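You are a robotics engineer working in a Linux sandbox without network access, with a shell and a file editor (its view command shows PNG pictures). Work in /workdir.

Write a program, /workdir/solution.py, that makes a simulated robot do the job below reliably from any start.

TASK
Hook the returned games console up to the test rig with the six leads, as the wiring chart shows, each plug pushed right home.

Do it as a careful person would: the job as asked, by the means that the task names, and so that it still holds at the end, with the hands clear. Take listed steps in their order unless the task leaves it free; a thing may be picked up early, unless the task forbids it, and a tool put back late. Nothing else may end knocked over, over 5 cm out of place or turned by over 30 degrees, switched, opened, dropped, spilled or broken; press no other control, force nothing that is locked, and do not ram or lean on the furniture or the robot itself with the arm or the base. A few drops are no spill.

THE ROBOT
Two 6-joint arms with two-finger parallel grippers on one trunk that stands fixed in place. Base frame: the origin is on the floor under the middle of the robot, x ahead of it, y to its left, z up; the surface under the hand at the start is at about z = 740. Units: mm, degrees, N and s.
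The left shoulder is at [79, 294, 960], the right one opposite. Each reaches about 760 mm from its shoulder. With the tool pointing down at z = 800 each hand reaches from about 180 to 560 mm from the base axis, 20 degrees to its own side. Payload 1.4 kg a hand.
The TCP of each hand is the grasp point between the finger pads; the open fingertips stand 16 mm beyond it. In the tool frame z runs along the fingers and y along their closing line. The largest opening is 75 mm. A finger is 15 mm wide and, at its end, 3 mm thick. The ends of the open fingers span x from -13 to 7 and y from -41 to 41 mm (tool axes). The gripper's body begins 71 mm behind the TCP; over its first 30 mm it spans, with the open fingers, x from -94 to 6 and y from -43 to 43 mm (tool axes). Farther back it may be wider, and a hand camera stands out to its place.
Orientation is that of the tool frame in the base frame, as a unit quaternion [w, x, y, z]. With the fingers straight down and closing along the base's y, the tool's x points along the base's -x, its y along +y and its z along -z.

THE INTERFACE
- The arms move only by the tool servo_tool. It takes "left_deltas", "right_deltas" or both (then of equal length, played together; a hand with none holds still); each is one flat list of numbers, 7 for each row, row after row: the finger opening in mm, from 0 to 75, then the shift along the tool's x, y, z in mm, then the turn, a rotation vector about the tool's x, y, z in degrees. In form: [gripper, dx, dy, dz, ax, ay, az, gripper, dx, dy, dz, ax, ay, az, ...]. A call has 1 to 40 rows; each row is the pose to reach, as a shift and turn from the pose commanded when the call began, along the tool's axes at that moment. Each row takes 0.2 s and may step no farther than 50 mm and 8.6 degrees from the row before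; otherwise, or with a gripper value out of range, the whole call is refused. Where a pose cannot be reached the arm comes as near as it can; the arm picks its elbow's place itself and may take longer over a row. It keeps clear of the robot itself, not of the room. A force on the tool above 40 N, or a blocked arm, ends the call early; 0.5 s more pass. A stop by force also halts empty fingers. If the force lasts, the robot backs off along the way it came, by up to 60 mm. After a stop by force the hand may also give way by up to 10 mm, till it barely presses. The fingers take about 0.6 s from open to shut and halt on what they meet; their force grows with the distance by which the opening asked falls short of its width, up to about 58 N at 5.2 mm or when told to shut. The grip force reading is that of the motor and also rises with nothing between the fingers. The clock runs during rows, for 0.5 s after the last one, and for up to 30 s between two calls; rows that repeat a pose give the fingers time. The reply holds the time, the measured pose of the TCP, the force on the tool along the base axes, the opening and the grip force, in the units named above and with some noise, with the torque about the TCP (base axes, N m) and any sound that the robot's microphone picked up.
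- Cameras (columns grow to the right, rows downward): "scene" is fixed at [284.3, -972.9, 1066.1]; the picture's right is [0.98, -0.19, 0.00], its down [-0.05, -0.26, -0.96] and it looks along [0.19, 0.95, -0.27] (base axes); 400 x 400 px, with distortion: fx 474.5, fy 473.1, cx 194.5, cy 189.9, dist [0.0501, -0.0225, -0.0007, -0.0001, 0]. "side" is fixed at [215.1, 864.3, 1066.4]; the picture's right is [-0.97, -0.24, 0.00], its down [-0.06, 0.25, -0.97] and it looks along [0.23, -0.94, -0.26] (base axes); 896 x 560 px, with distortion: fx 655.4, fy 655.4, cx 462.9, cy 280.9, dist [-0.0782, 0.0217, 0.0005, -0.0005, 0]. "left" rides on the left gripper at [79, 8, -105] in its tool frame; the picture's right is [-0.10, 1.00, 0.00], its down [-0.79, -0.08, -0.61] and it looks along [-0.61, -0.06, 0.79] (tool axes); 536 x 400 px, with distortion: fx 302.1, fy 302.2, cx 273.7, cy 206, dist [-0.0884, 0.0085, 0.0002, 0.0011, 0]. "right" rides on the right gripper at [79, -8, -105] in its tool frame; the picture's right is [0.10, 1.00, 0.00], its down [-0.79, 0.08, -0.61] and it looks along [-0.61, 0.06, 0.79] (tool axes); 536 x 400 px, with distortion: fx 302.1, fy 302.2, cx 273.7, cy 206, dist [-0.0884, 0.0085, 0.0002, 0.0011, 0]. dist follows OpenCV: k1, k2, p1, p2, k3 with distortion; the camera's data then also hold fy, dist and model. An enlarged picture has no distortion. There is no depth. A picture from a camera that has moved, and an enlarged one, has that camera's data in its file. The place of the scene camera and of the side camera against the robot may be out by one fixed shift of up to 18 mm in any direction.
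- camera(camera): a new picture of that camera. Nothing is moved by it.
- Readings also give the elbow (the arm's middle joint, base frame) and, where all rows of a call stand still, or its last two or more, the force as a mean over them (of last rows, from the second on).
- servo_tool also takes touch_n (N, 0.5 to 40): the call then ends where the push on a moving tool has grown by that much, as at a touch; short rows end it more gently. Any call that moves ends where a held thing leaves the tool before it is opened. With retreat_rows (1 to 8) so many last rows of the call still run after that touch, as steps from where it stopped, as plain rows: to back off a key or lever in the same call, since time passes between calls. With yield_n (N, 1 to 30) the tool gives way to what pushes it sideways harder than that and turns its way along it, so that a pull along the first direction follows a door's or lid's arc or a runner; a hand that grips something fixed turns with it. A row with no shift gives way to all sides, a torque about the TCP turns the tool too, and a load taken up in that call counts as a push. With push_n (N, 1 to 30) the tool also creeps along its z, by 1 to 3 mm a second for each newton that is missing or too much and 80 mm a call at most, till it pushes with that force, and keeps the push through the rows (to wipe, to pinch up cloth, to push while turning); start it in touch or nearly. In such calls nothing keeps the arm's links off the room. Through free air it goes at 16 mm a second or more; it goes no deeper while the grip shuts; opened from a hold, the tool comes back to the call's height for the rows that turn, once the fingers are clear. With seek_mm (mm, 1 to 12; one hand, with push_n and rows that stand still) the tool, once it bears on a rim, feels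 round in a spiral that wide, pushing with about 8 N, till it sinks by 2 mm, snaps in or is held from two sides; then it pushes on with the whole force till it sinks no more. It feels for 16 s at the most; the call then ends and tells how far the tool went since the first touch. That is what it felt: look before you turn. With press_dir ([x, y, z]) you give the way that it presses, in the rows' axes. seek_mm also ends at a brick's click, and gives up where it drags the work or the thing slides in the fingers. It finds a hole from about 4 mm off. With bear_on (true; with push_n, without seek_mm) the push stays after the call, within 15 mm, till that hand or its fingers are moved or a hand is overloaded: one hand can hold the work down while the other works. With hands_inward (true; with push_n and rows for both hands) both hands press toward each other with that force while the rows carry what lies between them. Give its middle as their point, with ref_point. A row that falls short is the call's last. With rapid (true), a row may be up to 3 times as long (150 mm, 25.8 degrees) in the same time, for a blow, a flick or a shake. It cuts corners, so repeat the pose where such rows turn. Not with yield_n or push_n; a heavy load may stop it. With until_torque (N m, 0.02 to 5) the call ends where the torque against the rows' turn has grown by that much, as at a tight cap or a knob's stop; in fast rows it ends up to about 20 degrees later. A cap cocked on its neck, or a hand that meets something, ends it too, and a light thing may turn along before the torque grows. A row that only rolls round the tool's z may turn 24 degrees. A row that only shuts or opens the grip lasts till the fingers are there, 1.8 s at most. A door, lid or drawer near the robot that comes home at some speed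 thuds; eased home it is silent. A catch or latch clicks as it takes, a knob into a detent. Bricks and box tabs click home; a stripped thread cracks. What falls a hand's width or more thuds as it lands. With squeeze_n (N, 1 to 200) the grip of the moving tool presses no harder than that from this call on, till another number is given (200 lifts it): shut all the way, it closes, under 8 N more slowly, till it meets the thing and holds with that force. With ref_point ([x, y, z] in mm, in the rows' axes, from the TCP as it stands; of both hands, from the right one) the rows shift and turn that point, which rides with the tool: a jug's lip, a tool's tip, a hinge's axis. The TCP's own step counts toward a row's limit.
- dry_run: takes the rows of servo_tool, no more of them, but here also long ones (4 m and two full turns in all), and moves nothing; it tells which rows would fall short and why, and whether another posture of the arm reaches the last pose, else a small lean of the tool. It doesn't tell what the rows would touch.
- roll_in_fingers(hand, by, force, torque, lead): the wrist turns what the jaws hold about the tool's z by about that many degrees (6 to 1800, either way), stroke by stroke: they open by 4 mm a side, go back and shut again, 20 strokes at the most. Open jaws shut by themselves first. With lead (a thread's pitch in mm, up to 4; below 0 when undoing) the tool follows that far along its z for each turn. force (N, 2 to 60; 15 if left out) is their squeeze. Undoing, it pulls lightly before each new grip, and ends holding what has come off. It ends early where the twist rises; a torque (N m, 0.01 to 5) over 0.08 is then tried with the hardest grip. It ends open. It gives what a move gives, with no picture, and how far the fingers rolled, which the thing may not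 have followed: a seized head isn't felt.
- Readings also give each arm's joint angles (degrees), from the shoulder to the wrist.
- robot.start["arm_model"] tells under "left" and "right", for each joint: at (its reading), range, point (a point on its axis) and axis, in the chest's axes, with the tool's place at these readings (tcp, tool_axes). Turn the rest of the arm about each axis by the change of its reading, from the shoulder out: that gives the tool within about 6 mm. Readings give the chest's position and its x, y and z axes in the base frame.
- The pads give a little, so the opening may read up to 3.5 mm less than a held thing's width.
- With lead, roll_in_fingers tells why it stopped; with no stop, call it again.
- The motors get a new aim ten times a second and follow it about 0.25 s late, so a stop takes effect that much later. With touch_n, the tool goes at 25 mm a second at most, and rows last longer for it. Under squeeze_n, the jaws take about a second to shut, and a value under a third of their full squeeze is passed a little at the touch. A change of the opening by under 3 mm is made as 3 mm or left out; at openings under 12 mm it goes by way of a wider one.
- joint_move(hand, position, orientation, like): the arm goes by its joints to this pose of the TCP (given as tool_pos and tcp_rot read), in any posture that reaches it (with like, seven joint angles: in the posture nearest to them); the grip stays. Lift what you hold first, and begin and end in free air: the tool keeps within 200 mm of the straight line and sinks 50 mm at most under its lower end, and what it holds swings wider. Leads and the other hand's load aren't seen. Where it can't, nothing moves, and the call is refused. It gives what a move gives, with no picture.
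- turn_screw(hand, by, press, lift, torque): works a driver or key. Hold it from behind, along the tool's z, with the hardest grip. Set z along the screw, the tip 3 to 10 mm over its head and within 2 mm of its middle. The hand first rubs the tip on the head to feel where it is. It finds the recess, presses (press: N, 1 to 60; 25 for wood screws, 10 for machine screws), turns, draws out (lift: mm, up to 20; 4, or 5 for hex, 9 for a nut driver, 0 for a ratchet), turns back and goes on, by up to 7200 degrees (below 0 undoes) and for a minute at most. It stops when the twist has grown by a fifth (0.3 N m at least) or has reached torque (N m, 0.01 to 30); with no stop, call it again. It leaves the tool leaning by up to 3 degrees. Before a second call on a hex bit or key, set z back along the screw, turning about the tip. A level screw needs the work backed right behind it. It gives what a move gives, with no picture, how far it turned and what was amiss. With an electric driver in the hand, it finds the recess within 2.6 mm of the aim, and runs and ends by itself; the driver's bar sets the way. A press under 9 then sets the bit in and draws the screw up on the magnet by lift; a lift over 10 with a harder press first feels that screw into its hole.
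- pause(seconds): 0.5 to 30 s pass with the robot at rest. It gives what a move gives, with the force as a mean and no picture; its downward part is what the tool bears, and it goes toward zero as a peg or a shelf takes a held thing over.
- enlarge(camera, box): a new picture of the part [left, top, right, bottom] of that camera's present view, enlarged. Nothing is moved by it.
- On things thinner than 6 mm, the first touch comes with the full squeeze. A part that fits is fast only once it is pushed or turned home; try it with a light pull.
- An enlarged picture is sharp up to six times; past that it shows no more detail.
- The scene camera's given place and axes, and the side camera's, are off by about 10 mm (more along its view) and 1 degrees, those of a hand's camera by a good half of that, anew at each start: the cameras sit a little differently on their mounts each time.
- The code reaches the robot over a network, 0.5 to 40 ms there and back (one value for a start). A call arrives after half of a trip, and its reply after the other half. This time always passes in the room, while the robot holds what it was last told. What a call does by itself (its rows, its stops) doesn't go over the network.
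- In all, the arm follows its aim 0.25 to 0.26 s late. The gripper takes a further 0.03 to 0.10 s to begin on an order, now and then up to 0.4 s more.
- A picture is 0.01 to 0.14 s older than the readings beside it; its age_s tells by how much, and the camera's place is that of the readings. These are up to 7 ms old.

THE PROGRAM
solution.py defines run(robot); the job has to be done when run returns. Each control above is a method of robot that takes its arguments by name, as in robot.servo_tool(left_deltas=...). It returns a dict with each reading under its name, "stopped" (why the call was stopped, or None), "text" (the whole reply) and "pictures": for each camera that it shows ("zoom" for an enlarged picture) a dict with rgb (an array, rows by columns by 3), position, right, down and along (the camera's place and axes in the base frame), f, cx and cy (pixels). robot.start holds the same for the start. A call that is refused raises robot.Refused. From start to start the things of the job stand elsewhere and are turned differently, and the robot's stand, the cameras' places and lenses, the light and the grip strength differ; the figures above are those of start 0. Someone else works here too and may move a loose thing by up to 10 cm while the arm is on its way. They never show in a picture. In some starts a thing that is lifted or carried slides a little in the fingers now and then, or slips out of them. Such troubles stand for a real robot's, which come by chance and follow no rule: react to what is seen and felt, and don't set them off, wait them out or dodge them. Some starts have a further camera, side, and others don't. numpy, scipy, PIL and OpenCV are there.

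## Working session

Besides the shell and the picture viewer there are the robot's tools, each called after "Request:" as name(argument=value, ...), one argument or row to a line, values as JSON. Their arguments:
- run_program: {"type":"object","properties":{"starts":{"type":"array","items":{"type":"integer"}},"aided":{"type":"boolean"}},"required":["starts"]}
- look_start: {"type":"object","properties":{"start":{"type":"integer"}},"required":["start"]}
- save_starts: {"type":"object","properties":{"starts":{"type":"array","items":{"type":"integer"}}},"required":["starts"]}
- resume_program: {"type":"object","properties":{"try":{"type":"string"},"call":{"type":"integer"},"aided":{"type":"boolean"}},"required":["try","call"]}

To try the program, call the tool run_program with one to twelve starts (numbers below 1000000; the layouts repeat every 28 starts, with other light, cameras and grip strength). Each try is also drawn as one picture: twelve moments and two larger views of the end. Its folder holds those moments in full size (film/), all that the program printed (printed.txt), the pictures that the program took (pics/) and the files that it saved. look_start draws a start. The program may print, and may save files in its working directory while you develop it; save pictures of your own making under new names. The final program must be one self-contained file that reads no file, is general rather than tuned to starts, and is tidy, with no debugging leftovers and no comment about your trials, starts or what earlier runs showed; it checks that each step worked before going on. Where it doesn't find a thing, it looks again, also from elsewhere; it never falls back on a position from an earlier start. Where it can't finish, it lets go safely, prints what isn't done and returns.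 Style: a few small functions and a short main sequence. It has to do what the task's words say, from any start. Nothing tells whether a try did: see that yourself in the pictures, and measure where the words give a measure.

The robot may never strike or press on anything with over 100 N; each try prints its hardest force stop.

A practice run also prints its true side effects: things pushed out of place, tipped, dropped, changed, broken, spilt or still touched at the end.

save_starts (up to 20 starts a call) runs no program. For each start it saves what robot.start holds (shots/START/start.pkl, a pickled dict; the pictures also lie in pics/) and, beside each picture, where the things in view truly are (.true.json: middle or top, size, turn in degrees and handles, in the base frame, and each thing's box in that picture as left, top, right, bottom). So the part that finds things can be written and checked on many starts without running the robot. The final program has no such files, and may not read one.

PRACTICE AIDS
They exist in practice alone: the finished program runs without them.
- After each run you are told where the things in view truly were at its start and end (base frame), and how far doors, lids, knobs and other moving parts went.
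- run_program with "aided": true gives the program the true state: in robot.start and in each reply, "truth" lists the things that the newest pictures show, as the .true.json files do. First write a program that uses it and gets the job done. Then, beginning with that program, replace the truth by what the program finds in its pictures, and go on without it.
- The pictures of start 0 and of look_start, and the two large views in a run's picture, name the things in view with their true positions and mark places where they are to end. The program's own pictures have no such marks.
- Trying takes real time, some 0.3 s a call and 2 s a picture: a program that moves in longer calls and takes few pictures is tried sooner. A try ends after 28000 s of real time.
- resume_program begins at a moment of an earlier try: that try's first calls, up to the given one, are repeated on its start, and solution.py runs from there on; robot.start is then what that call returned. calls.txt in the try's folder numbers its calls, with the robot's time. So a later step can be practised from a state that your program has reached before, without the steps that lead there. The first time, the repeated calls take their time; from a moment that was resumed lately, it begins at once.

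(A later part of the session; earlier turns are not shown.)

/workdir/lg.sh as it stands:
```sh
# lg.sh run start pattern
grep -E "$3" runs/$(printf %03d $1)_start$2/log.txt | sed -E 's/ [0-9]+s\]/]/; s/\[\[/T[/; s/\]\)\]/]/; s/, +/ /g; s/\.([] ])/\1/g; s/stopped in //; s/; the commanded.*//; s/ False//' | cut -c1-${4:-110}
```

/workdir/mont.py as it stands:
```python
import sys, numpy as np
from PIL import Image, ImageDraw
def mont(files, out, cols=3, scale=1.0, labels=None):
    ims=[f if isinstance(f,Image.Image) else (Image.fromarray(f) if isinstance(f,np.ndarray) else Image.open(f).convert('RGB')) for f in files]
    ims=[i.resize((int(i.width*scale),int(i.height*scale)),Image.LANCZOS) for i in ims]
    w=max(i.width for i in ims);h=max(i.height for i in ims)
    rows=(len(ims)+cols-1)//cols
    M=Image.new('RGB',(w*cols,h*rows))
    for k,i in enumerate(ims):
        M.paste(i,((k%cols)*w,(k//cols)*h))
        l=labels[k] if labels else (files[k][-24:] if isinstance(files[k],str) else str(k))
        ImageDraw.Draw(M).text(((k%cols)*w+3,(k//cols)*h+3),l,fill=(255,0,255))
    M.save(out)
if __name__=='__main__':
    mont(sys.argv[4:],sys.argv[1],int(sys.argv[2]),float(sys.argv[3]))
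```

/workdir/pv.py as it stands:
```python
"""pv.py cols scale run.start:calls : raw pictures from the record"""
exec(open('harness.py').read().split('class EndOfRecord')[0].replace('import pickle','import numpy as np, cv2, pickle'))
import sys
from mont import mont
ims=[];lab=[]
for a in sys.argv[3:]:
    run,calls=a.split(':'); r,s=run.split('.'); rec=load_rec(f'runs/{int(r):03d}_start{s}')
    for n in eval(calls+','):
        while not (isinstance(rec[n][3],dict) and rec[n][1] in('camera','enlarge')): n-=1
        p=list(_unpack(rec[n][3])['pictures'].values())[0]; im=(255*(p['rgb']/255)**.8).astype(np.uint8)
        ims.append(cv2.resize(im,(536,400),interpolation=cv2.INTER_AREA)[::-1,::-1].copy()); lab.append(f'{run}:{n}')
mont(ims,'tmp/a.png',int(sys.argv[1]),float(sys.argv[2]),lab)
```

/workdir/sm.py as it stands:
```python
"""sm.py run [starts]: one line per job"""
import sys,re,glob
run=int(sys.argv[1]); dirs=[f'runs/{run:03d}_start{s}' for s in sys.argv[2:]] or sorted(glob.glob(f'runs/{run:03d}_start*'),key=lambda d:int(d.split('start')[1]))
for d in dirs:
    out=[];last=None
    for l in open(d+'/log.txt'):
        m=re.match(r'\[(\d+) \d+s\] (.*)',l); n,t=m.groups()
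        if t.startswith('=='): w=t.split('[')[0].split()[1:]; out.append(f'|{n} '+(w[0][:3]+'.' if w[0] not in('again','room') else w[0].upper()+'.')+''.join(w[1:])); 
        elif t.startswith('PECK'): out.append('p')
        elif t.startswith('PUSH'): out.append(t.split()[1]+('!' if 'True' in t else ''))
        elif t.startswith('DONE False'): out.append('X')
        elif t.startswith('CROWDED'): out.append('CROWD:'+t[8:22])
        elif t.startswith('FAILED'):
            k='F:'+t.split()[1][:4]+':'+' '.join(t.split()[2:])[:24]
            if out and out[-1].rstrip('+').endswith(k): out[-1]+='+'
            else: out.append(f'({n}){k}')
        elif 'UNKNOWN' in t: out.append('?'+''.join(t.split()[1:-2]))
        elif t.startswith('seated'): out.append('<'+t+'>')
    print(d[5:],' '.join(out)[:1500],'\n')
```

Request:
run_program(
  starts=[37,53,58,59,63,66,67,69,71,73,77,78],
  aided=true,
)

```text
start 37: the program ran to its end; ended at 1361 s after 1014 calls; force stops 0; side effects: none; picture: runs/029_start37/film.png
truly, at the start (base frame, mm): black lead middle [349.0, 215.0, 742.0]; black plug middle [400.0, 417.0, 746.0], turned -16.0 degrees; black plug middle [305.0, 11.0, 746.0], turned 167.0 degrees; red lead middle [507.0, 195.0, 742.0]; red plug middle [506.0, 403.0, 746.0], turned 0.0 degrees; red plug middle [507.0, -12.0, 746.0], turned -180.0 degrees; green lead middle [366.0, 176.0, 744.0]; green plug middle [335.0, 341.0, 747.0], turned 18.0 degrees; green plug middle [373.0, 9.0, 746.0], turned -178.0 degrees; white lead middle [351.0, -226.0, 742.0]; white plug middle [354.0, -63.0, 745.0], turned -1.0 degrees; white plug middle [348.0, -390.0, 745.0], turned 179.0 degrees; blue lead middle [403.0, -286.0, 744.0];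 blue plug middle [453.0, -86.0, 745.0], turned -20.0 degrees; blue plug middle [357.0, -488.0, 745.0], turned 165.0 degrees; yellow lead middle [404.0, -283.0, 743.0]
truly, at the end (base frame, mm): black lead middle [440.0, 220.0, 762.0]; black plug middle [519.0, 367.0, 773.0], turned -90.0 degrees; black plug middle [520.0, 72.0, 774.0], turned -91.0 degrees; red lead middle [424.0, 141.0, 754.0]; red plug middle [517.0, 262.0, 774.0], turned -90.0 degrees; red plug middle [519.0, 26.0, 773.0], turned -90.0 degrees; green lead middle [449.0, 86.0, 763.0]; green plug middle [523.0, 187.0, 774.0], turned -90.0 degrees; green plug middle [524.0, -20.0, 774.0], turned -90.0 degrees; white lead middle [444.0, -161.0, 761.0]; white plug middle [520.0, -66.0, 774.0], turned -89.0 degrees; white plug middle [518.0, -255.0, 774.0], turned -91.0 degrees; blue lead middle [425.0, -232.0, 755.0]; blue plug middle [520.0, -112.0, 773.0], turned -89.0 degrees; blue plug middle [518.0, -355.0, 774.0], turned -90.0 degrees; yellow lead middle [442.0, -307.0, 760.0]
[970 1305s] seated 12
[1014 1361s] seated 12

start 53: the program ran to its end; ended at 1741 s after 1317 calls; force stops 5, the hardest at 40 N; side effects: none; picture: runs/029_start53/film.png
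truly, at the start (base frame, mm): black lead middle [323.0, 41.0, 742.0]; black plug middle [389.0, 239.0, 746.0], turned -18.0 degrees; black plug middle [257.0, -157.0, 746.0], turned 162.0 degrees; red lead middle [487.0, 143.0, 742.0]; red plug middle [496.0, 350.0, 746.0], turned -3.0 degrees; red plug middle [478.0, -65.0, 746.0], turned 177.0 degrees; green lead middle [433.0, 117.0, 743.0]; green plug middle [438.0, 285.0, 746.0], turned -2.0 degrees; green plug middle [429.0, -51.0, 746.0], turned 178.0 degrees; white lead middle [436.0, -417.0, 742.0]; white plug middle [430.0, -254.0, 745.0], turned 2.0 degrees; white plug middle [443.0, -581.0, 745.0], turned -178.0 degrees; blue lead middle [463.0, -367.0, 742.0]; blue plug middle [444.0, -159.0, 745.0], turned 5.0 degrees; blue plug middle [483.0, -574.0, 745.0], turned -175.0 degrees; yellow lead middle [362.0, -316.0, 742.0]
truly, at the end (base frame, mm): black lead middle [439.0, 122.0, 763.0]; black plug middle [518.0, 267.0, 774.0], turned -89.0 degrees; black plug middle [520.0, -26.0, 774.0], turned -92.0 degrees; red lead middle [424.0, 45.0, 754.0]; red plug middle [517.0, 162.0, 774.0], turned -90.0 degrees; red plug middle [518.0, -74.0, 773.0], turned -87.0 degrees; green lead middle [449.0, -15.0, 763.0]; green plug middle [523.0, 87.0, 774.0], turned -90.0 degrees; green plug middle [524.0, -119.0, 774.0], turned -91.0 degrees; white lead middle [443.0, -262.0, 763.0]; white plug middle [520.0, -166.0, 774.0], turned -87.0 degrees; white plug middle [518.0, -354.0, 774.0], turned -93.0 degrees; blue lead middle [427.0, -327.0, 755.0]; blue plug middle [520.0, -211.0, 773.0], turned -90.0 degrees; blue plug middle [519.0, -455.0, 774.0], turned -90.0 degrees; yellow lead middle [442.0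, -408.0, 764.0]
[1268 1676s] seated 12
[1317 1741s] seated 12

start 58: the program ran to its end; ended at 1046 s after 834 calls; force stops 0; side effects: none; picture: runs/029_start58/film.png
truly, at the start (base frame, mm): black lead middle [381.0, 168.0, 742.0]; black plug middle [348.0, 375.0, 746.0], turned 9.0 degrees; black plug middle [413.0, -38.0, 746.0], turned -171.0 degrees; red lead middle [488.0, 165.0, 742.0]; red plug middle [495.0, 373.0, 746.0], turned -2.0 degrees; red plug middle [480.0, -42.0, 746.0], turned 178.0 degrees; green lead middle [336.0, 98.0, 743.0]; green plug middle [323.0, 265.0, 746.0], turned 6.0 degrees; green plug middle [334.0, -70.0, 746.0], turned 176.0 degrees; white lead middle [445.0, -338.0, 742.0]; white plug middle [445.0, -174.0, 745.0], turned 0.0 degrees; white plug middle [445.0, -501.0, 745.0], turned -180.0 degrees; blue lead middle [495.0, -358.0, 742.0]; blue plug middle [486.0, -150.0, 745.0], turned 3.0 degrees; blue plug middle [505.0, -567.0, 745.0], turned -177.0 degrees; yellow lead middle [354.0, -326.0, 742.0]
truly, at the end (base frame, mm): black lead middle [441.0, 169.0, 761.0]; black plug middle [519.0, 317.0, 774.0], turned -89.0 degrees; black plug middle [519.0, 18.0, 774.0], turned -92.0 degrees; red lead middle [424.0, 90.0, 754.0]; red plug middle [517.0, 212.0, 774.0], turned -89.0 degrees; red plug middle [517.0, -28.0, 773.0], turned -91.0 degrees; green lead middle [449.0, 34.0, 766.0]; green plug middle [523.0, 137.0, 774.0], turned -90.0 degrees; green plug middle [522.0, -74.0, 774.0], turned -91.0 degrees; white lead middle [441.0, -216.0, 761.0]; white plug middle [517.0, -121.0, 774.0], turned -88.0 degrees; white plug middle [519.0, -305.0, 774.0], turned -90.0 degrees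; blue lead middle [423.0, -286.0, 754.0]; blue plug middle [516.0, -166.0, 774.0], turned -90.0 degrees; blue plug middle [518.0, -405.0, 774.0], turned -91.0 degrees; yellow lead middle [437.0, -361.0, 762.0]
[790 987s] seated 12
[834 1046s] seated 12

start 59: the program ran to its end; ended at 1146 s after 884 calls; force stops 0; side effects: none; picture: runs/029_start59/film.png
truly, at the start (base frame, mm): black lead middle [360.0, 193.0, 742.0]; black plug middle [358.0, 402.0, 746.0], turned 1.0 degrees; black plug middle [362.0, -16.0, 746.0], turned -179.0 degrees; red lead middle [469.0, 283.0, 742.0]; red plug middle [460.0, 490.0, 746.0], turned 2.0 degrees; red plug middle [478.0, 76.0, 746.0], turned -178.0 degrees; green lead middle [441.0, 241.0, 743.0]; green plug middle [454.0, 409.0, 746.0], turned -4.0 degrees; green plug middle [427.0, 74.0, 746.0], turned 176.0 degrees; white lead middle [445.0, -238.0, 742.0]; white plug middle [445.0, -74.0, 745.0], turned 0.0 degrees; white plug middle [445.0, -401.0, 745.0], turned -180.0 degrees; blue lead middle [485.0, -212.0, 742.0]; blue plug middle [479.0, -3.0, 745.0], turned 2.0 degrees; blue plug middle [492.0, -420.0, 745.0], turned -178.0 degrees; yellow lead middle [322.0, -178.0, 742.0]
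truly, at the end (base frame, mm): black lead middle [441.0, 272.0, 757.0]; black plug middle [519.0, 417.0, 774.0], turned -90.0 degrees; black plug middle [519.0, 124.0, 773.0], turned -90.0 degrees; red lead middle [438.0, 199.0, 755.0]; red plug middle [517.0, 312.0, 774.0], turned -91.0 degrees; red plug middle [519.0, 77.0, 774.0], turned -89.0 degrees; green lead middle [451.0, 138.0, 757.0]; green plug middle [523.0, 237.0, 774.0], turned -90.0 degrees; green plug middle [524.0, 32.0, 774.0], turned -91.0 degrees; white lead middle [445.0, -112.0, 760.0]; white plug middle [520.0, -15.0, 774.0], turned -89.0 degrees; white plug middle [518.0, -205.0, 774.0], turned -90.0 degrees; blue lead middle [425.0, -181.0, 755.0]; blue plug middle [519.0, -61.0, 773.0], turned -86.0 degrees; blue plug middle [519.0, -305.0, 774.0], turned -90.0 degrees; yellow lead middle [443.0, -257.0, 763.0]
[834 1082s] seated 12
[884 1146s] seated 12

start 63: the program ran to its end; ended at 1045 s after 841 calls; force stops 0; side effects: none; picture: runs/029_start63/film.png
truly, at the start (base frame, mm): black lead middle [393.0, 290.0, 743.0]; black plug middle [441.0, 493.0, 746.0], turned -13.0 degrees; black plug middle [342.0, 88.0, 747.0], turned 165.0 degrees; red lead middle [366.0, 189.0, 742.0]; red plug middle [362.0, 397.0, 746.0], turned 1.0 degrees; red plug middle [371.0, -18.0, 746.0], turned 180.0 degrees; green lead middle [446.0, 227.0, 743.0]; green plug middle [461.0, 395.0, 746.0], turned -5.0 degrees; green plug middle [431.0, 60.0, 746.0], turned 175.0 degrees; white lead middle [344.0, -181.0, 742.0]; white plug middle [316.0, -20.0, 745.0], turned 10.0 degrees; white plug middle [372.0, -342.0, 745.0], turned -170.0 degrees; blue lead middle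 [458.0, -240.0, 743.0]; blue plug middle [445.0, -33.0, 745.0], turned 6.0 degrees; blue plug middle [424.0, -440.0, 745.0], turned 157.0 degrees; yellow lead middle [468.0, -327.0, 742.0]
truly, at the end (base frame, mm): black lead middle [437.0, 276.0, 755.0]; black plug middle [518.0, 417.0, 773.0], turned -89.0 degrees; black plug middle [520.0, 134.0, 774.0], turned -91.0 degrees; red lead middle [420.0, 198.0, 755.0]; red plug middle [517.0, 312.0, 774.0], turned -90.0 degrees; red plug middle [518.0, 89.0, 773.0], turned -93.0 degrees; green lead middle [447.0, 141.0, 758.0]; green plug middle [523.0, 237.0, 774.0], turned -90.0 degrees; green plug middle [524.0, 42.0, 774.0], turned -90.0 degrees; white lead middle [445.0, -108.0, 764.0]; white plug middle [519.0, -6.0, 774.0], turned -85.0 degrees; white plug middle [518.0, -205.0, 774.0], turned -90.0 degrees; blue lead middle [429.0, -174.0, 755.0]; blue plug middle [520.0, -50.0, 774.0], turned -89.0 degrees; blue plug middle [518.0, -305.0, 774.0], turned -90.0 degrees; yellow lead middle [450.0, -251.0, 755.0]
[797 987s] seated 12
[841 1045s] seated 12

start 66: the program ran to its end; ended at 1677 s after 1235 calls; force stops 0; side effects: none; picture: runs/029_start66/film.png
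truly, at the start (base frame, mm): black lead middle [345.0, 245.0, 742.0]; black plug middle [356.0, 454.0, 746.0], turned -3.0 degrees; black plug middle [335.0, 37.0, 746.0], turned 177.0 degrees; red lead middle [492.0, 256.0, 742.0]; red plug middle [499.0, 463.0, 746.0], turned -2.0 degrees; red plug middle [485.0, 48.0, 746.0], turned 178.0 degrees; green lead middle [433.0, 214.0, 743.0]; green plug middle [440.0, 382.0, 746.0], turned -2.0 degrees; green plug middle [426.0, 46.0, 746.0], turned 178.0 degrees; white lead middle [347.0, -212.0, 742.0]; white plug middle [335.0, -49.0, 745.0], turned 4.0 degrees; white plug middle [359.0, -375.0, 745.0], turned -176.0 degrees; blue lead middle [501.0, -290.0, 742.0]; blue plug middle [478.0, -83.0, 745.0], turned 7.0 degrees; blue plug middle [525.0, -497.0, 745.0], turned -173.0 degrees; yellow lead middle [443.0, -263.0, 742.0]
truly, at the end (base frame, mm): black lead middle [440.0, 270.0, 762.0]; black plug middle [518.0, 417.0, 774.0], turned -90.0 degrees; black plug middle [520.0, 123.0, 774.0], turned -91.0 degrees; red lead middle [425.0, 200.0, 753.0]; red plug middle [517.0, 312.0, 773.0], turned -91.0 degrees; red plug middle [519.0, 76.0, 774.0], turned -89.0 degrees; green lead middle [452.0, 129.0, 758.0]; green plug middle [522.0, 237.0, 774.0], turned -90.0 degrees; green plug middle [524.0, 30.0, 774.0], turned -90.0 degrees; white lead middle [443.0, -113.0, 765.0]; white plug middle [520.0, -16.0, 774.0], turned -88.0 degrees; white plug middle [518.0, -205.0, 774.0], turned -90.0 degrees; blue lead middle [426.0, -181.0, 755.0]; blue plug middle [520.0, -62.0, 774.0], turned -89.0 degrees; blue plug middle [519.0, -305.0, 774.0], turned -90.0 degrees; yellow lead middle [442.0, -258.0,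 761.0]
[1186 1617s] seated 12
[1235 1677s] seated 12

start 67: the program ran to its end; ended at 2229 s after 1700 calls; force stops 3, the hardest at 40 N; side effects: none; picture: runs/029_start67/film.png
truly, at the start (base frame, mm): black lead middle [504.0, 122.0, 742.0]; black plug middle [509.0, 331.0, 746.0], turned -1.0 degrees; black plug middle [500.0, -87.0, 746.0], turned 179.0 degrees; red lead middle [486.0, 299.0, 742.0]; red plug middle [484.0, 507.0, 746.0], turned 1.0 degrees; red plug middle [488.0, 92.0, 746.0], turned -179.0 degrees; green lead middle [387.0, 219.0, 743.0]; green plug middle [381.0, 387.0, 746.0], turned 2.0 degrees; green plug middle [392.0, 51.0, 746.0], turned -178.0 degrees; white lead middle [335.0, -178.0, 742.0]; white plug middle [331.0, -15.0, 745.0], turned 1.0 degrees; white plug middle [338.0, -341.0, 745.0], turned -179.0 degrees; blue lead middle [397.0, -226.0, 742.0]; blue plug middle [456.0, -27.0, 745.0], turned -13.0 degrees; blue plug middle [341.0, -427.0, 745.0], turned 164.0 degrees; yellow lead middle [429.0, -271.0, 744.0]
truly, at the end (base frame, mm): black lead middle [435.0, 280.0, 754.0]; black plug middle [518.0, 417.0, 773.0], turned -89.0 degrees; black plug middle [520.0, 140.0, 773.0], turned -92.0 degrees; red lead middle [387.0, 211.0, 757.0]; red plug middle [395.0, 299.0, 752.0], turned -17.0 degrees; red plug middle [519.0, 93.0, 775.0], turned -90.0 degrees; green lead middle [445.0, 145.0, 763.0]; green plug middle [523.0, 237.0, 774.0], turned -90.0 degrees; green plug middle [524.0, 47.0, 774.0], turned -90.0 degrees; white lead middle [448.0, -103.0, 765.0]; white plug middle [520.0, 0.0, 774.0], turned -88.0 degrees; white plug middle [518.0, -205.0, 774.0], turned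 -89.0 degrees; blue lead middle [429.0, -175.0, 755.0]; blue plug middle [519.0, -47.0, 773.0], turned -85.0 degrees; blue plug middle [519.0, -305.0, 774.0], turned -90.0 degrees; yellow lead middle [451.0, -249.0, 756.0]
[1186 1653s] seated 12
[1422 1924s] seated 11
[1612 2133s] seated 11
[1701 2229s] seated? budget

start 69: the program ran to its end; ended at 2456 s after 1700 calls; force stops 0; side effects: none; picture: runs/029_start69/film.png
truly, at the start (base frame, mm): black lead middle [341.0, 207.0, 742.0]; black plug middle [399.0, 407.0, 746.0], turned -16.0 degrees; black plug middle [281.0, 7.0, 746.0], turned 162.0 degrees; red lead middle [480.0, 252.0, 742.0]; red plug middle [480.0, 460.0, 746.0], turned 0.0 degrees; red plug middle [480.0, 45.0, 746.0], turned -180.0 degrees; green lead middle [445.0, 252.0, 743.0]; green plug middle [445.0, 420.0, 746.0], turned 0.0 degrees; green plug middle [445.0, 84.0, 746.0], turned -180.0 degrees; white lead middle [323.0, -162.0, 744.0]; white plug middle [312.0, 1.0, 746.0], turned 5.0 degrees; white plug middle [321.0, -326.0, 745.0], turned 177.0 degrees; blue lead middle [466.0, -239.0, 742.0]; blue plug middle [444.0, -32.0, 745.0], turned 6.0 degrees; blue plug middle [487.0, -447.0, 745.0], turned -174.0 degrees; yellow lead middle [292.0, -128.0, 742.0]
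truly, at the end (base frame, mm): black lead middle [441.0, 270.0, 762.0]; black plug middle [518.0, 416.0, 773.0], turned -88.0 degrees; black plug middle [520.0, 118.0, 774.0], turned -92.0 degrees; red lead middle [424.0, 192.0, 754.0]; red plug middle [517.0, 312.0, 773.0], turned -90.0 degrees; red plug middle [519.0, 72.0, 774.0], turned -90.0 degrees; green lead middle [467.0, 128.0, 774.0]; green plug middle [523.0, 237.0, 774.0], turned -90.0 degrees; green plug middle [524.0, 26.0, 774.0], turned -90.0 degrees; white lead middle [433.0, -141.0, 757.0]; white plug middle [400.0, -1.0, 749.0], turned 80.0 degrees; white plug middle [518.0, -205.0, 774.0], turned -89.0 degrees; blue lead middle [425.0, -185.0, 753.0]; blue plug middle [520.0, -67.0, 773.0], turned -87.0 degrees; blue plug middle [518.0, -305.0, 773.0], turned -90.0 degrees; yellow lead middle [443.0, -254.0, 758.0]
[1600 2345s] seated 11
[1701 2456s] seated? budget

start 71: the program ran to its end; ended at 1194 s after 882 calls; force stops 0; side effects: none; picture: runs/029_start71/film.png
truly, at the start (base frame, mm): black lead middle [393.0, 211.0, 742.0]; black plug middle [375.0, 419.0, 746.0], turned 5.0 degrees; black plug middle [411.0, 3.0, 746.0], turned -175.0 degrees; red lead middle [497.0, 243.0, 742.0]; red plug middle [492.0, 450.0, 746.0], turned 1.0 degrees; red plug middle [502.0, 35.0, 746.0], turned -179.0 degrees; green lead middle [360.0, 142.0, 743.0]; green plug middle [345.0, 309.0, 746.0], turned 5.0 degrees; green plug middle [374.0, -25.0, 746.0], turned -175.0 degrees; white lead middle [331.0, -238.0, 742.0]; white plug middle [321.0, -75.0, 745.0], turned 4.0 degrees; white plug middle [341.0, -401.0, 745.0], turned -176.0 degrees; blue lead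 middle [468.0, -283.0, 742.0]; blue plug middle [455.0, -75.0, 745.0], turned 4.0 degrees; blue plug middle [482.0, -491.0, 745.0], turned -176.0 degrees; yellow lead middle [417.0, -324.0, 742.0]
truly, at the end (base frame, mm): black lead middle [437.0, 225.0, 760.0]; black plug middle [519.0, 367.0, 774.0], turned -90.0 degrees; black plug middle [520.0, 80.0, 774.0], turned -92.0 degrees; red lead middle [421.0, 146.0, 754.0]; red plug middle [517.0, 262.0, 773.0], turned -89.0 degrees; red plug middle [519.0, 34.0, 773.0], turned -91.0 degrees; green lead middle [447.0, 89.0, 765.0]; green plug middle [523.0, 187.0, 774.0], turned -90.0 degrees; green plug middle [524.0, -12.0, 774.0], turned -91.0 degrees; white lead middle [444.0, -159.0, 764.0]; white plug middle [520.0, -60.0, 774.0], turned -88.0 degrees; white plug middle [517.0, -255.0, 774.0], turned -89.0 degrees; blue lead middle [428.0, -228.0, 755.0]; blue plug middle [520.0, -105.0, 774.0], turned -89.0 degrees; blue plug middle [518.0, -355.0, 774.0], turned -90.0 degrees; yellow lead middle [445.0, -304.0, 762.0]
[836 1135s] seated 12
[882 1194s] seated 12

start 73: the program ran to its end; ended at 1204 s after 929 calls; force stops 0; side effects: none; picture: runs/029_start73/film.png
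truly, at the start (base frame, mm): black lead middle [380.0, 53.0, 742.0]; black plug middle [409.0, 259.0, 746.0], turned -8.0 degrees; black plug middle [349.0, -154.0, 746.0], turned 171.0 degrees; red lead middle [496.0, 138.0, 742.0]; red plug middle [489.0, 346.0, 746.0], turned 2.0 degrees; red plug middle [502.0, -69.0, 746.0], turned -178.0 degrees; green lead middle [367.0, 96.0, 743.0]; green plug middle [370.0, 264.0, 746.0], turned 0.0 degrees; green plug middle [360.0, -72.0, 749.0], turned 179.0 degrees; white lead middle [445.0, -369.0, 742.0]; white plug middle [446.0, -206.0, 745.0], turned -1.0 degrees; white plug middle [443.0, -533.0, 745.0], turned 179.0 degrees; blue lead middle [495.0, -382.0, 742.0]; blue plug middle [505.0, -174.0, 745.0], turned -3.0 degrees; blue plug middle [485.0, -590.0, 745.0], turned 177.0 degrees; yellow lead middle [420.0, -314.0, 742.0]
truly, at the end (base frame, mm): black lead middle [440.0, 120.0, 761.0]; black plug middle [518.0, 267.0, 774.0], turned -90.0 degrees; black plug middle [520.0, -27.0, 774.0], turned -91.0 degrees; red lead middle [423.0, 42.0, 754.0]; red plug middle [517.0, 162.0, 774.0], turned -89.0 degrees; red plug middle [519.0, -74.0, 773.0], turned -91.0 degrees; green lead middle [449.0, -17.0, 766.0]; green plug middle [523.0, 87.0, 774.0], turned -90.0 degrees; green plug middle [524.0, -120.0, 774.0], turned -91.0 degrees; white lead middle [443.0, -261.0, 761.0]; white plug middle [520.0, -166.0, 774.0], turned -89.0 degrees; white plug middle [518.0, -354.0, 773.0], turned -92.0 degrees; blue lead middle [425.0, -334.0, 754.0]; blue plug middle [519.0, -212.0, 774.0], turned -89.0 degrees; blue plug middle [518.0, -455.0, 773.0], turned -91.0 degrees; yellow lead middle [441.0, -409.0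, 762.0]
[883 1143s] seated 12
[929 1204s] seated 12

start 77: the program ran to its end; ended at 1368 s after 1073 calls; force stops 0; side effects: none; picture: runs/029_start77/film.png
truly, at the start (base frame, mm): black lead middle [377.0, 158.0, 742.0]; black plug middle [371.0, 367.0, 746.0], turned 5.0 degrees; black plug middle [367.0, -51.0, 746.0], turned 176.0 degrees; red lead middle [491.0, 256.0, 742.0]; red plug middle [495.0, 463.0, 746.0], turned -1.0 degrees; red plug middle [486.0, 48.0, 746.0], turned 179.0 degrees; green lead middle [416.0, 291.0, 743.0]; green plug middle [387.0, 456.0, 746.0], turned 10.0 degrees; green plug middle [446.0, 125.0, 746.0], turned -170.0 degrees; white lead middle [450.0, -188.0, 742.0]; white plug middle [445.0, -25.0, 745.0], turned 2.0 degrees; white plug middle [455.0, -351.0, 745.0], turned -178.0 degrees; blue lead middle [500.0, -254.0, 742.0]; blue plug middle [508.0, -46.0, 745.0], turned -2.0 degrees; blue plug middle [491.0, -462.0, 745.0], turned 178.0 degrees; yellow lead middle [365.0, -181.0, 742.0]
truly, at the end (base frame, mm): black lead middle [440.0, 270.0, 761.0]; black plug middle [519.0, 417.0, 773.0], turned -90.0 degrees; black plug middle [520.0, 122.0, 774.0], turned -91.0 degrees; red lead middle [424.0, 191.0, 754.0]; red plug middle [517.0, 312.0, 774.0], turned -90.0 degrees; red plug middle [519.0, 76.0, 773.0], turned -90.0 degrees; green lead middle [449.0, 134.0, 763.0]; green plug middle [523.0, 237.0, 774.0], turned -90.0 degrees; green plug middle [524.0, 30.0, 774.0], turned -90.0 degrees; white lead middle [443.0, -114.0, 761.0]; white plug middle [519.0, -17.0, 773.0], turned -86.0 degrees; white plug middle [518.0, -205.0, 774.0], turned -91.0 degrees; blue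 lead middle [426.0, -184.0, 754.0]; blue plug middle [520.0, -62.0, 774.0], turned -90.0 degrees; blue plug middle [518.0, -305.0, 774.0], turned -90.0 degrees; yellow lead middle [442.0, -258.0, 763.0]
[918 1168s] seated 11
[1025 1306s] seated 12
[1073 1368s] seated 12

start 78: the program ran to its end; ended at 1654 s after 1150 calls; force stops 0; side effects: none; picture: runs/029_start78/film.png
truly, at the start (base frame, mm): black lead middle [395.0, 128.0, 742.0]; black plug middle [412.0, 336.0, 746.0], turned -5.0 degrees; black plug middle [377.0, -80.0, 746.0], turned 175.0 degrees; red lead middle [426.0, -11.0, 743.0]; red plug middle [487.0, 188.0, 746.0], turned -17.0 degrees; red plug middle [369.0, -210.0, 746.0], turned 164.0 degrees; green lead middle [468.0, 58.0, 743.0]; green plug middle [439.0, 223.0, 746.0], turned 9.0 degrees; green plug middle [496.0, -108.0, 746.0], turned -170.0 degrees; white lead middle [442.0, -368.0, 742.0]; white plug middle [445.0, -204.0, 745.0], turned -1.0 degrees; white plug middle [439.0, -531.0, 745.0], turned 179.0 degrees; blue lead middle [480.0, -388.0, 742.0]; blue plug middle [480.0, -180.0, 745.0], turned 0.0 degrees; blue plug middle [480.0, -596.0, 745.0], turned -180.0 degrees; yellow lead middle [392.0, -321.0, 742.0]
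truly, at the end (base frame, mm): black lead middle [443.0, 118.0, 758.0]; black plug middle [518.0, 267.0, 773.0], turned -90.0 degrees; black plug middle [520.0, -33.0, 774.0], turned -93.0 degrees; red lead middle [438.0, 25.0, 758.0]; red plug middle [517.0, 162.0, 774.0], turned -90.0 degrees; red plug middle [519.0, -81.0, 774.0], turned -89.0 degrees; green lead middle [453.0, -17.0, 758.0]; green plug middle [523.0, 87.0, 774.0], turned -89.0 degrees; green plug middle [524.0, -126.0, 774.0], turned -91.0 degrees; white lead middle [441.0, -266.0, 761.0]; white plug middle [519.0, -174.0, 774.0], turned -87.0 degrees; white plug middle [518.0, -354.0, 774.0], turned -92.0 degrees; blue lead middle [424.0, -337.0, 754.0]; blue plug middle [520.0, -218.0, 773.0], turned -91.0 degrees; blue plug middle [518.0, -455.0, 773.0], turned -90.0 degrees; yellow lead middle [438.0, -412.0, 762.0]
[1089 1578s] seated 12
[1150 1654s] seated 12
```

```bash
cd /workdir; python3 sm.py 29 | cut -c1-1300; du -sh runs/029_start67; ls runs/029_start67 | head -20
```

```text
029_start37 |73 red.VIDEO CROWD:there is no ro |111 red.VIDEO CROWD:there is no ro |149 red.VIDEO p 15! |209 red.VIDEOIN p 15! |284 gre.AUDIOIN p 15 21! |352 gre.AUDIO p 15! |422 bla.DCIN p 15! |478 bla.DCOUT p 15 21! |554 blu.USB2 p 15 21! |616 blu.STICK p 15! |678 whi.USB1 p p 15 21! |762 whi.DRIVE p p p p 15! |855 yel.NET p 15! |913 yel.NETIN p 15 21! <seated 12> <seated 12> 

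029_start53 |73 gre.AUDIO p 15! |130 gre.AUDIOIN p 15! |195 red.VIDEO p 15 21! |255 red.VIDEOIN p 15 21! |320 bla.DCOUT p p p 15 21 27 p 15 21 27 X (420)F:find:what lies there isn't th (423)F:find:no plug is seen there |428 bla.DCOUT CROWD:something is i |469 bla.DCOUT p 15! |525 bla.DCIN p 15 21! |596 blu.USB2 p 15 21! |657 blu.STICK p p 15! |730 whi.USB1 p p p p p p X (846)F:find:the arm was stopped |852 whi.USB1 p p 15 21! |921 whi.DRIVE p p 15 21 27 33 p p p p X |1045 whi.DRIVE p p p p 15 21 27! |1162 yel.NETIN p 15! |1224 yel.NET p 15 21! <seated 12> ?USB1 <seated 12> 

029_start58 |73 red.VIDEO p 15! |132 red.VIDEOIN p 15 21! |197 bla.DCIN p 15! |248 bla.DCOUT p 15! |309 gre.AUDIOIN p 15! |368 gre.AUDIO p 15! |430 whi.USB1 p 15! |486 whi.DRIVE p 15! |551 blu.USB2 p 15 21! |610 blu.STICK p 15! |676 yel.NET p 15 21 27! |745 yel.NETIN p 15 21! <seated 12> <seated 12> 

029_start59 |50 ROOM.blue |87 whi.USB1 p 15 21! |144 whi.DRIVE p p 15! (220)F:find:what lies there isn't th |225 blu.STICK p 15! |281 blu.USB2 p 15! |342 gre.AUDIO p 15! |400 gre.AUDIOIN p 15! |458 red.VIDEO p 15! |528 red.VIDEOIN p 15! |596 bla.DCOUT p 15 21! |656 bla.DCIN p 15! |719 yel.NETIN p 15! |780 yel.NET p 15! <seated 12> <seated 12> 

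029_start63 |73 gre.AUDIO p 15 21! |136 gre.AUDIOIN p 15 21! |202 red.VIDEO p 15 21! |259 red.VIDEOIN p 15 21! |326 bla.DCIN p 15! |378 bla.DCOUT p 15 21! |446 blu.USB2 p 15! |501 blu.STICK p 15 21! |571 yel.NET p 15 21! |631 yel.NETIN p 15! |693 whi.USB1 p 15! |751 whi.DRIVE p 15 21! <seated 12> <seated 12> 

029_start66 |52 ROOM.red |89 gre.AUDIO CROWD:something is i |130 gre.AUDIO p 15 21! |191 gre.AUDIOIN p 15! |255 red.VIDEO p p p p p p X |359 red.VIDEO CROWD:the plug isn't |403 red.VIDEO p p p p p p X (500)F:find:no plug is seen there |505 red.VIDEOIN p 15! |557 red.VIDEO p 15! |623 bla.DCIN p p p 15 21! |704 bla.DCOUT p 15! |769 blu.USB2 p p p p 15 21! |887 blu.STICK p 15! |948 yel.NET p 15! |1003 yel.NETIN p 15 21! |1073 whi.USB1 p 15 21! |1147 whi.DRIVE p 15! <seated 12> ?DCIN <seated 12> 

029_start67 |50 ROOM.black (53)F:make:what lies there isn't th |77 red.VIDEO p 15! |137 red.VIDEOIN p 15 21! |210 bla.DCOUT (255)F:serv:the hand is held back X |282 bla.DCOUT p p p p p p X |391 bla.DCOUT p p p 15 21 27 33 p 15 21 27 X (531)F:find:the arm was stopped |537 bla.DCIN p 15! |602 bla.DCOUT p 15! |664 gre.AUDIO p 15! |725 gre.AUDIOIN p 15! |790 yel.NET p 15 21! |850 yel.NETIN p 15! |917 blu.USB2 p 15! |985 blu.STICK p 15! |1069 whi.USB1 p 15 21! |1136 whi.DRIVE p 15! <seated 12> |1209 red.VIDEO (1214)F:conn:the arm was stopped |1240 red.VIDEO p 15! |1305 red.VIDEOIN CROWD:something is i (1313)F:conn:what lies there isn't th (1336)F:find:what lies there isn't th (1336)F:conn:no loose plug is to be s (1359)F:find:what lies there isn't th (1362)F:find:no plug is seen there (1365)F:find:what lies there isn't th (1365)F:conn:no loose plug is to be s (1386)F:find:what lies there isn't th (1386)F:conn:no loose plug is to be s <seated 11> (1445)F:find:what lies there isn't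 th+ (1448)F:conn:no loose plug is to be s (1469)F:find:what lies there isn't th+ (1472)F:conn:no loose plug is to be s (1495)F:find:what lies there isn't th (1495)F:conn:no loose plug is to be s (1518)F:find:what lies there isn't th+ (1521)F:conn:no loose plug is to be s |1544 red.VIDEOIN CROWD:something is i

029_start69 |50 ROOM.red |87 gre.AUDIO p 15 21! |144 gre.AUDIOIN p 15! |208 red.VIDEO p p p p p p X (361)F:find:no plug is seen there |366 red.VIDEOIN p 15! |431 red.VIDEO p p p p p p X |553 red.VIDEO (564)F:serv:the plug has slipped X |591 red.VIDEO p p p p p p X |716 red.VIDEO p 15! |775 bla.DCOUT p 15! |830 bla.DCIN p p p p p p 15 X |974 bla.DCIN p 15 21! |1049 blu.USB2 p p 15 21! |1120 blu.STICK p 15! |1184 yel.NETIN p 15! |1250 yel.NET CROWD:the plug isn't |1294 yel.NET p 15! |1354 whi.DRIVE p 15 21! (1420)F:find:no plug is seen there++ (1426)F:conn:no loose plug is to be s |1449 whi.USB1 CROWD:the plug isn't (1463)F:conn:no plug is seen there |1487 whi.USB1 p p (1553)F:serv:the plug has slipped X (1575)F:conn:no loose plug is to be s (1596)F:find:no plug is seen there+ (1599)F:find:the plug is out of reach (1599)F:conn:no loose plug is to be s <seated 11> (1656)F:find:no plug is seen there+ (1661)F:conn:no loose plug is to be s+ <seated? budget> 

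029_start71 |73 red.VIDEO p 15! |132 red.VIDEOIN p 15 21! |197 bla.DCIN p 15! |261 bla.DCOUT p 15! |333 gre.AUDIO p 15! |399 gre.AUDIOIN p 15! |464 blu.USB2 p 15! |528 blu.STICK p 15! |595 yel.NET p 15! |667 yel.NETIN p 15! |733 whi.USB1 p 15 21! |795 whi.DRIVE p 15! <seated 12> <seated 12> 

029_start73 |50 ROOM.blue |88 red.VIDEO p 15! |147 red.VIDEOIN p 15 21! |213 bla.DCIN p 15 21! |276 bla.DCOUT p 15 21! |341 whi.USB1 p 15 21! |405 whi.DRIVE CROWD:something is i |445 whi.DRIVE p p p p p 15! |548 blu.USB2 p 15 21! |607 blu.STICK p 15! |671 yel.NETIN p 15! |730 yel.NET p 15! |794 gre.AUDIO p 15! |848 gre.AUDIOIN p 15! <seated 12> <seated 12> 

029_start77 |50 ROOM.green |89 red.VIDEO p 15! |153 red.VIDEOIN p 15! (215)F:find:what lies there isn't th |220 bla.DCIN p 15! (275)F:find:what lies there isn't th++ (286)F:find:no plug is seen there (286)F:conn:no loose plug is to be s (308)F:find:what lies there isn't th (313)F:find:no plug is seen there (317)F:find:what lies there isn't th (320)F:find:no plug is seen there (320)F:conn:no loose plug is to be s (341)F:find:what lies there isn't th+ (349)F:find:no plug is seen there (353)F:find:what lies there isn't th (353)F:conn:no loose plug is to be s (374)F:find:what lies there isn't th++ (383)F:find:no plug is seen there (383)F:conn:no loose plug is to be s (404)F:find:what lies there isn't th+ (410)F:find:no plug is seen there (413)F:find:what lies there isn't th (413)F:conn:no loose plug is to be s |437 gre.AUDIO p 15! |493 gre.AUDIOIN p 15 21! |558 whi.USB1 p 15 21! |621 whi.DRIVE p 15! |679 blu.USB2 p p 15 21! |753 blu.STICK p 15 21! |817 yel.NETIN p 15! |872 yel.NET p 15 21! <seated 11> |950 bla.DCOUT p 15! <seated 12> <seated 12> 

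029_start78 |50 ROOM.blue |87 whi.USB1 p p 15! |175 whi.DRIVE p 15 21! |250 blu.USB2 p 15 21! |316 blu.STICK p 15! |382 yel.NETIN p p p 15! |495 yel.NET p 15! |558 gre.AUDIOIN p 15! |628 gre.AUDIO p 15 21! |699 red.VIDEO p p p 15 p p 15 X |839 red.VIDEO p 15 21! |915 red.VIDEOIN p 15! |983 bla.DCIN p 15! |1051 bla.DCOUT p 15! <seated 12> ?USB2 <seated 12> 

486M	runs/029_start67
calls.txt
film
film.png
log.txt
pics
printed.txt
rec_000.pkl
rec_001.pkl
rec_002.pkl
rec_003.pkl
rec_004.pkl
rec_005.pkl
rec_006.pkl
rec_007.pkl
rec_008.pkl
rec_009.pkl
rec_010.pkl
solution.py
```

```bash
cd /workdir; grep -h "order" runs/029_start*/log.txt | cut -c1-200; sh lg.sh 29 67 '^\[(5[0-3]|2[0-5][0-9]) ' 120 | grep -vE "hold -4" | head -75; grep HEARD runs/029_start67/log.txt | grep -v snap | head
```

```text
[50 47s] order ['red', 'green', 'black', 'blue', 'white', 'yellow'] []
[50 52s] order ['green', 'red', 'black', 'blue', 'white', 'yellow'] [('blue', 'white', 756)]
[50 50s] order ['red', 'black', 'green', 'white', 'blue', 'yellow'] [('red', 'black', 325)]
[50 49s] order ['white', 'blue', 'green', 'red', 'black', 'yellow'] [('white', 'blue', 941)]
[50 52s] order ['green', 'red', 'black', 'blue', 'yellow', 'white'] []
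[52 68s] order ['green', 'red', 'black', 'blue', 'yellow', 'white'] [('green', 'red', 567), ('blue', 'yellow', 268)]
[50 58s] order ['red', 'black', 'green', 'yellow', 'blue', 'white'] [('red', 'black', 2087)]
[50 51s] order ['green', 'red', 'black', 'blue', 'yellow', 'white'] [('green', 'red', 849)]
[50 48s] order ['red', 'black', 'green', 'blue', 'yellow', 'white'] [('blue', 'yellow', 302)]
[50 60s] order ['red', 'black', 'white', 'blue', 'yellow', 'green'] [('white', 'blue', 1010), ('white', 'yellow', 300)]
[50 50s] order ['red', 'black', 'green', 'white', 'blue', 'yellow'] [('red', 'black', 454), ('red', 'green', 232), ('black', 'green', 1942)]
[50 56s] order ['white', 'blue', 'yellow', 'green', 'red', 'black'] [('white', 'blue', 604)]
[50] order ['red' 'black' 'green' 'yellow' 'blue' 'white'] [('red' 'black' 2087)]
[50] == room black [495.4 362.1]
[53] plug [504.2 357 747.5] 90.43 [-6.6 -7.7 1 -4.2 0.2 -9.6] 0.56
[53] tail -0.03 0
[53] FAILED make_room what lies there isn't the plug
[205] black [(1.6 420 299 70) (0.54 384 55 145) (0.53 379 130 109) (0.5 432 25 -55)]
[205] ends [(192.82342399486797) (584.9914730024248)] -36.89 -36.89
[205] try black [420.7 299.7] 70.0
[208] plug [436.6 288.2 746.9] 67.06 [8.8 3.8 0.4 -1.3 -0.6 7.1] 0.88
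[208] tail 1.0 1
[209] line [-0.8 -0.2 0.4] [-0.1 0.1 -0.7 0.5 -0 0 ]
[210] plug [434.1 286 746.2] 66.49 [-3.1 1.4 -0.6 -0.8 1.3 -0.5] 0.85
[210] == black DC OUT [434.1 286 ] 66.49
[210] plan DC OUT 25 0
[211] line [0.2 2.5 -1.1] [0.3 -0.4 -0.1 -0.2 -0.1 -0 ]
[212] line [0.3 -0.7 0.5] [0.2 -0.3 -0.2 0.2 -0.2 -0 ]
[213] plug [431.4 283.4 747.3] 66.1 [-3.4 1.4 1 -0.4 0.2 -0.4] 0.8
[214] down -7 [-0.2 0.1 0.3] room 76.22
[215] down 5 [-0.7 0.6 1.6] room 76.22
[216] width -0.8
[219] line [-1.9 -41.3 -4.5] [-1.8 -0.8 -0.6 -1.8 1.8 -2 ]
[220] line [-0.6 -35.1 -2.9] [-2 -1 -1.1 -3 3.8 -2.9]
[221] line [1.7 -29.8 -2 ] [-2 -1.3 -1.3 -4 5.8 -2.9]
[222] HEARD servo_tool pop
[222] line [2.3 -15.3 -2.2] [-2 -1.6 -1.3 -4.3 6 -2.1]
[223] held [1.2 0.1 -0.1 -2.1 -1.7 -0.1] 0.59 w -1.0
[224] face [0.2 5.7 1.1 0.6 -0.2 0.4] 24
[225] line [-1.9 -11.4 -0.4] [-2 -1.2 -1.9 -4.9 6 -1.1]
[226] line [0.7 -11.7 -0.6] [-2 -1.3 -1.4 -6 6 -1.2]
[227] face [-0.4 -0.9 0.6 0.1 -0.1 0.2] 19
[228] line [1.1 -10 1.1] [-2 -1 -1.7 -6 6 -1.2]
[229] line [2.6 -9.7 -0.2] [-2 -1 -1.6 -6 6 -1.1]
[230] line [2.9 -10 -0.4] [-2 -1 -1.6 -5.8 6 -1 ]
[231] line [2.2 -9.8 0.3] [-2 -1 -1.7 -5.8 6 -1.1]
[232] face [0 -0.1 -0 -0.1 0.1 -0.1] 17
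[232] at [-7.7 -11 6.6] T[498 407 781 -1 91]
[233] line [2.2 -9.6 -0.2] [-2 -1 -1.8 -5.8 6 -1.1]
[234] line [2.6 -9.5 -0.6] [-2 -1.1 -1.7 -5.8 6 -0.9]
[235] line [2.1 -9.6 0.1] [-2 -1 -1.8 -5.8 6 -1.1]
[236] line [1.5 -9 -0.6] [-2 -1 -1.8 -5.8 6 -1 ]
[237] face [-0.1 0.1 0.1 0.1 0.1 0 ] 17
[237] at [-8.3 -10.5 5.5] T[498 407 780 -1 91]
[238] line [3.3 -9.5 0.9] [-2 -1 -1.6 -6 6 -1.1]
[239] line [2.7 -9.2 0.2] [-2 -1 -1.6 -5.9 6 -1 ]
[240] line [2.6 -9.2 0.1] [-2 -1 -1.5 -6 6 -1.3]
[241] line [3.1 -9.2 0.1] [-2 -1.1 -1.5 -6 6 -1.3]
[242] face [0.2 -0.1 -0.2 -0 -0 -0.1] 17
[242] at [-7 -10.4 6.6] T[499 407 781 -1 91]
[243] line [2.5 -8.9 0.2] [-2 -0.9 -1.9 -5.4 6 -1.1]
[244] line [2.4 -8.4 -0.7] [-2 -1.2 -1.6 -5.8 6 -1.1]
[245] line [1.9 -8.2 0.7] [-2 -1.1 -1.5 -6 6 -1 ]
[246] line [1.6 -8.4 0.6] [-2 -0.9 -1.9 -5.8 6 -1.1]
[247] face [0.3 -0 0.2 0 0 0 ] 17
[247] at [-8.6 -9.4 6.8] T[498 408 782 -1 91]
[249] face [0.9 -0.2 0.4 -0.1 -0.3 -0 ] 18
[249] TOUCH black [3 -12.2 4 ] T[509 405 780 -1 89]
[250] held [0.2 0 1.3 0.3 0.7 0 ] 0.7 w -1.0
[252] line [0.2 -8 -0.1] [-2 -0.9 -1.6 -6 6 -1 ]
[253] line [0.5 -8.1 -0.4] [-2 -0.9 -1.5 -6 6 -1.1]
[254] line [0.3 -6.9 -0.7] [-2 -0.9 -1.6 -6 6 -1.2]
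[255] HEARD servo_tool pop
[255] line [4.5 23.3 6.7] [-0.8 -0.9 -0.9 -4.4 4 -0.7]
[255] FAILED serve the hand is held back
[256] DONE [5.4 43.2 15.5]
[222 285s] HEARD servo_tool pop
[255 355s] HEARD servo_tool pop
```

```bash
cd /workdir; python3 pv.py 3 0.8 29.67:52,53,1312,1336,1359,1544; sh lg.sh 29 67 '^\[(130[0-9]|131[0-3]|133[3-6]|135[6-9]|154[0-9]|155[0-9]) ' 120 | grep -vE "hold -4|line"
```

```text
[1300] red [(1.14 411 318 50) (0.48 366 265 -130)]
[1300] try red [411.9 318.4] 50.0
[1303] plug [418.7 327 740.7] 57.98 [-5.3 3.1 -5.3 0.6 0.3 8 ] 0.57
[1303] tail 0.84 2
[1305] plug [417.4 333.4 738.4] 59.07 [4.8 4.5 -2.3 -1.6 -1.8 1.1] 0.59
[1305] == red VIDEO IN [417.4 333.4] 59.07
[1305] plan VIDEO IN 25 0
[1307] plug [415.8 333.3 740.2] 58.61 [-0.9 1.3 1.9 -0.1 1.1 -0.4] 0.69
[1308] down -7 [0.9 -0.3 2.7] room 94.75
[1309] down 5 [0.8 -0.5 8.4] room 94.75
[1309] CROWDED something is in the fingers' way
[1313] plug [411.3 322.3 741.1] 72.75 [-6.8 3.1 -4.9 -1.3 4.2 7.8] 0.69
[1313] tail 0.43 1
[1313] FAILED connect what lies there isn't the plug
[1333] red [(1.02 393 282 -90)]
[1333] try red [393 282] -90.0
[1336] plug [391.7 275.9 738.8] -103.72 [-4.1 -1 -7.2 -0.2 -0.3 -8.7] 0.59
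[1336] tail -0.33 2
[1336] FAILED find_plug what lies there isn't the plug
[1336] FAILED connect no loose plug is to be seen
[1356] red [(1.01 398 319 65) (0.61 379 268 -114) (0.13 522 76 160)]
[1356] try red [398.3 319.7] 65.0
[1359] plug [412.4 329.1 740.4] 73.79 [-4.5 2.9 -5.6 0.5 2.6 8.8] 0.62
[1359] tail 0.59 2
[1359] FAILED find_plug what lies there isn't the plug
[1359] try red [379.4 268.6] -115.0
[1542] plug [411.1 329.3 741.4] 74.72 [-5.4 3.9 -4.6 -1.2 -0.7 9.7] 0.59
[1542] tail 0.81 2
[1544] plug [407.6 329.4 734.4] 75.25 [-0.9 3.6 -7 1 -2.1 0.5] 0.61
[1544] == red VIDEO IN [407.6 329.4] 75.25
[1544] plan VIDEO IN 25 0
[1546] plug [405.4 327.8 737.3] 73.62 [-2 1.7 3 0.2 1.3 -1.6] 0.63
[1547] down -7 [1.2 -1.6 4.5] room 98.9
[1548] down 5 [1.8 -1.6 10.5] room 98.9
[1548] CROWDED something is in the fingers' way
[1552] plug [409.9 325.6 736.8] 74.48 [-3.2 0.5 -9.2 -1.9 -3.3 4.4] 0.61
[1552] tail 0.13 1
[1552] FAILED connect what lies there isn't the plug
[1555] face [-0.6 -1 -0.1 0.1 0 -0.4] 4
[1555] face [-0.7 -1 -0.1 0.1 0 -0.4] 4
[1556] face [0.6 0.5 0.5 -0.1 -0 0.1] 3
[1556] INSPECT VIDEO True [0.1 0.4 -0.5 3.4 1.7 0.5] 0.69 hole None
[1558] face [-0.2 0.3 -0.6 -0 -0 -0.1] 22
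[1559] face [0.3 -0.4 0.5 0 0.1 0.1] 15
[1559] INSPECT VIDEO IN empty 0.98Traceback (most recent call last):
  File "/workdir/pv.py", line 2, in <module>
    exec(open('harness.py').read().split('class EndOfRecord')[0].replace('import pickle','import numpy as np, cv2, pickle'))
    ~~~~^^^^^^^^^^^^^^^^^^^^^^^^^^^^^^^^^^^^^^^^^^^^^^^^^^^^^^^^^^^^^^^^^^^^^^^^^^^^^^^^^^^^^^^^^^^^^^^^^^^^^^^^^^^^^^^^^^^^
  File "<string>", line 5, in <module>
NameError: name 'np' is not defined
```

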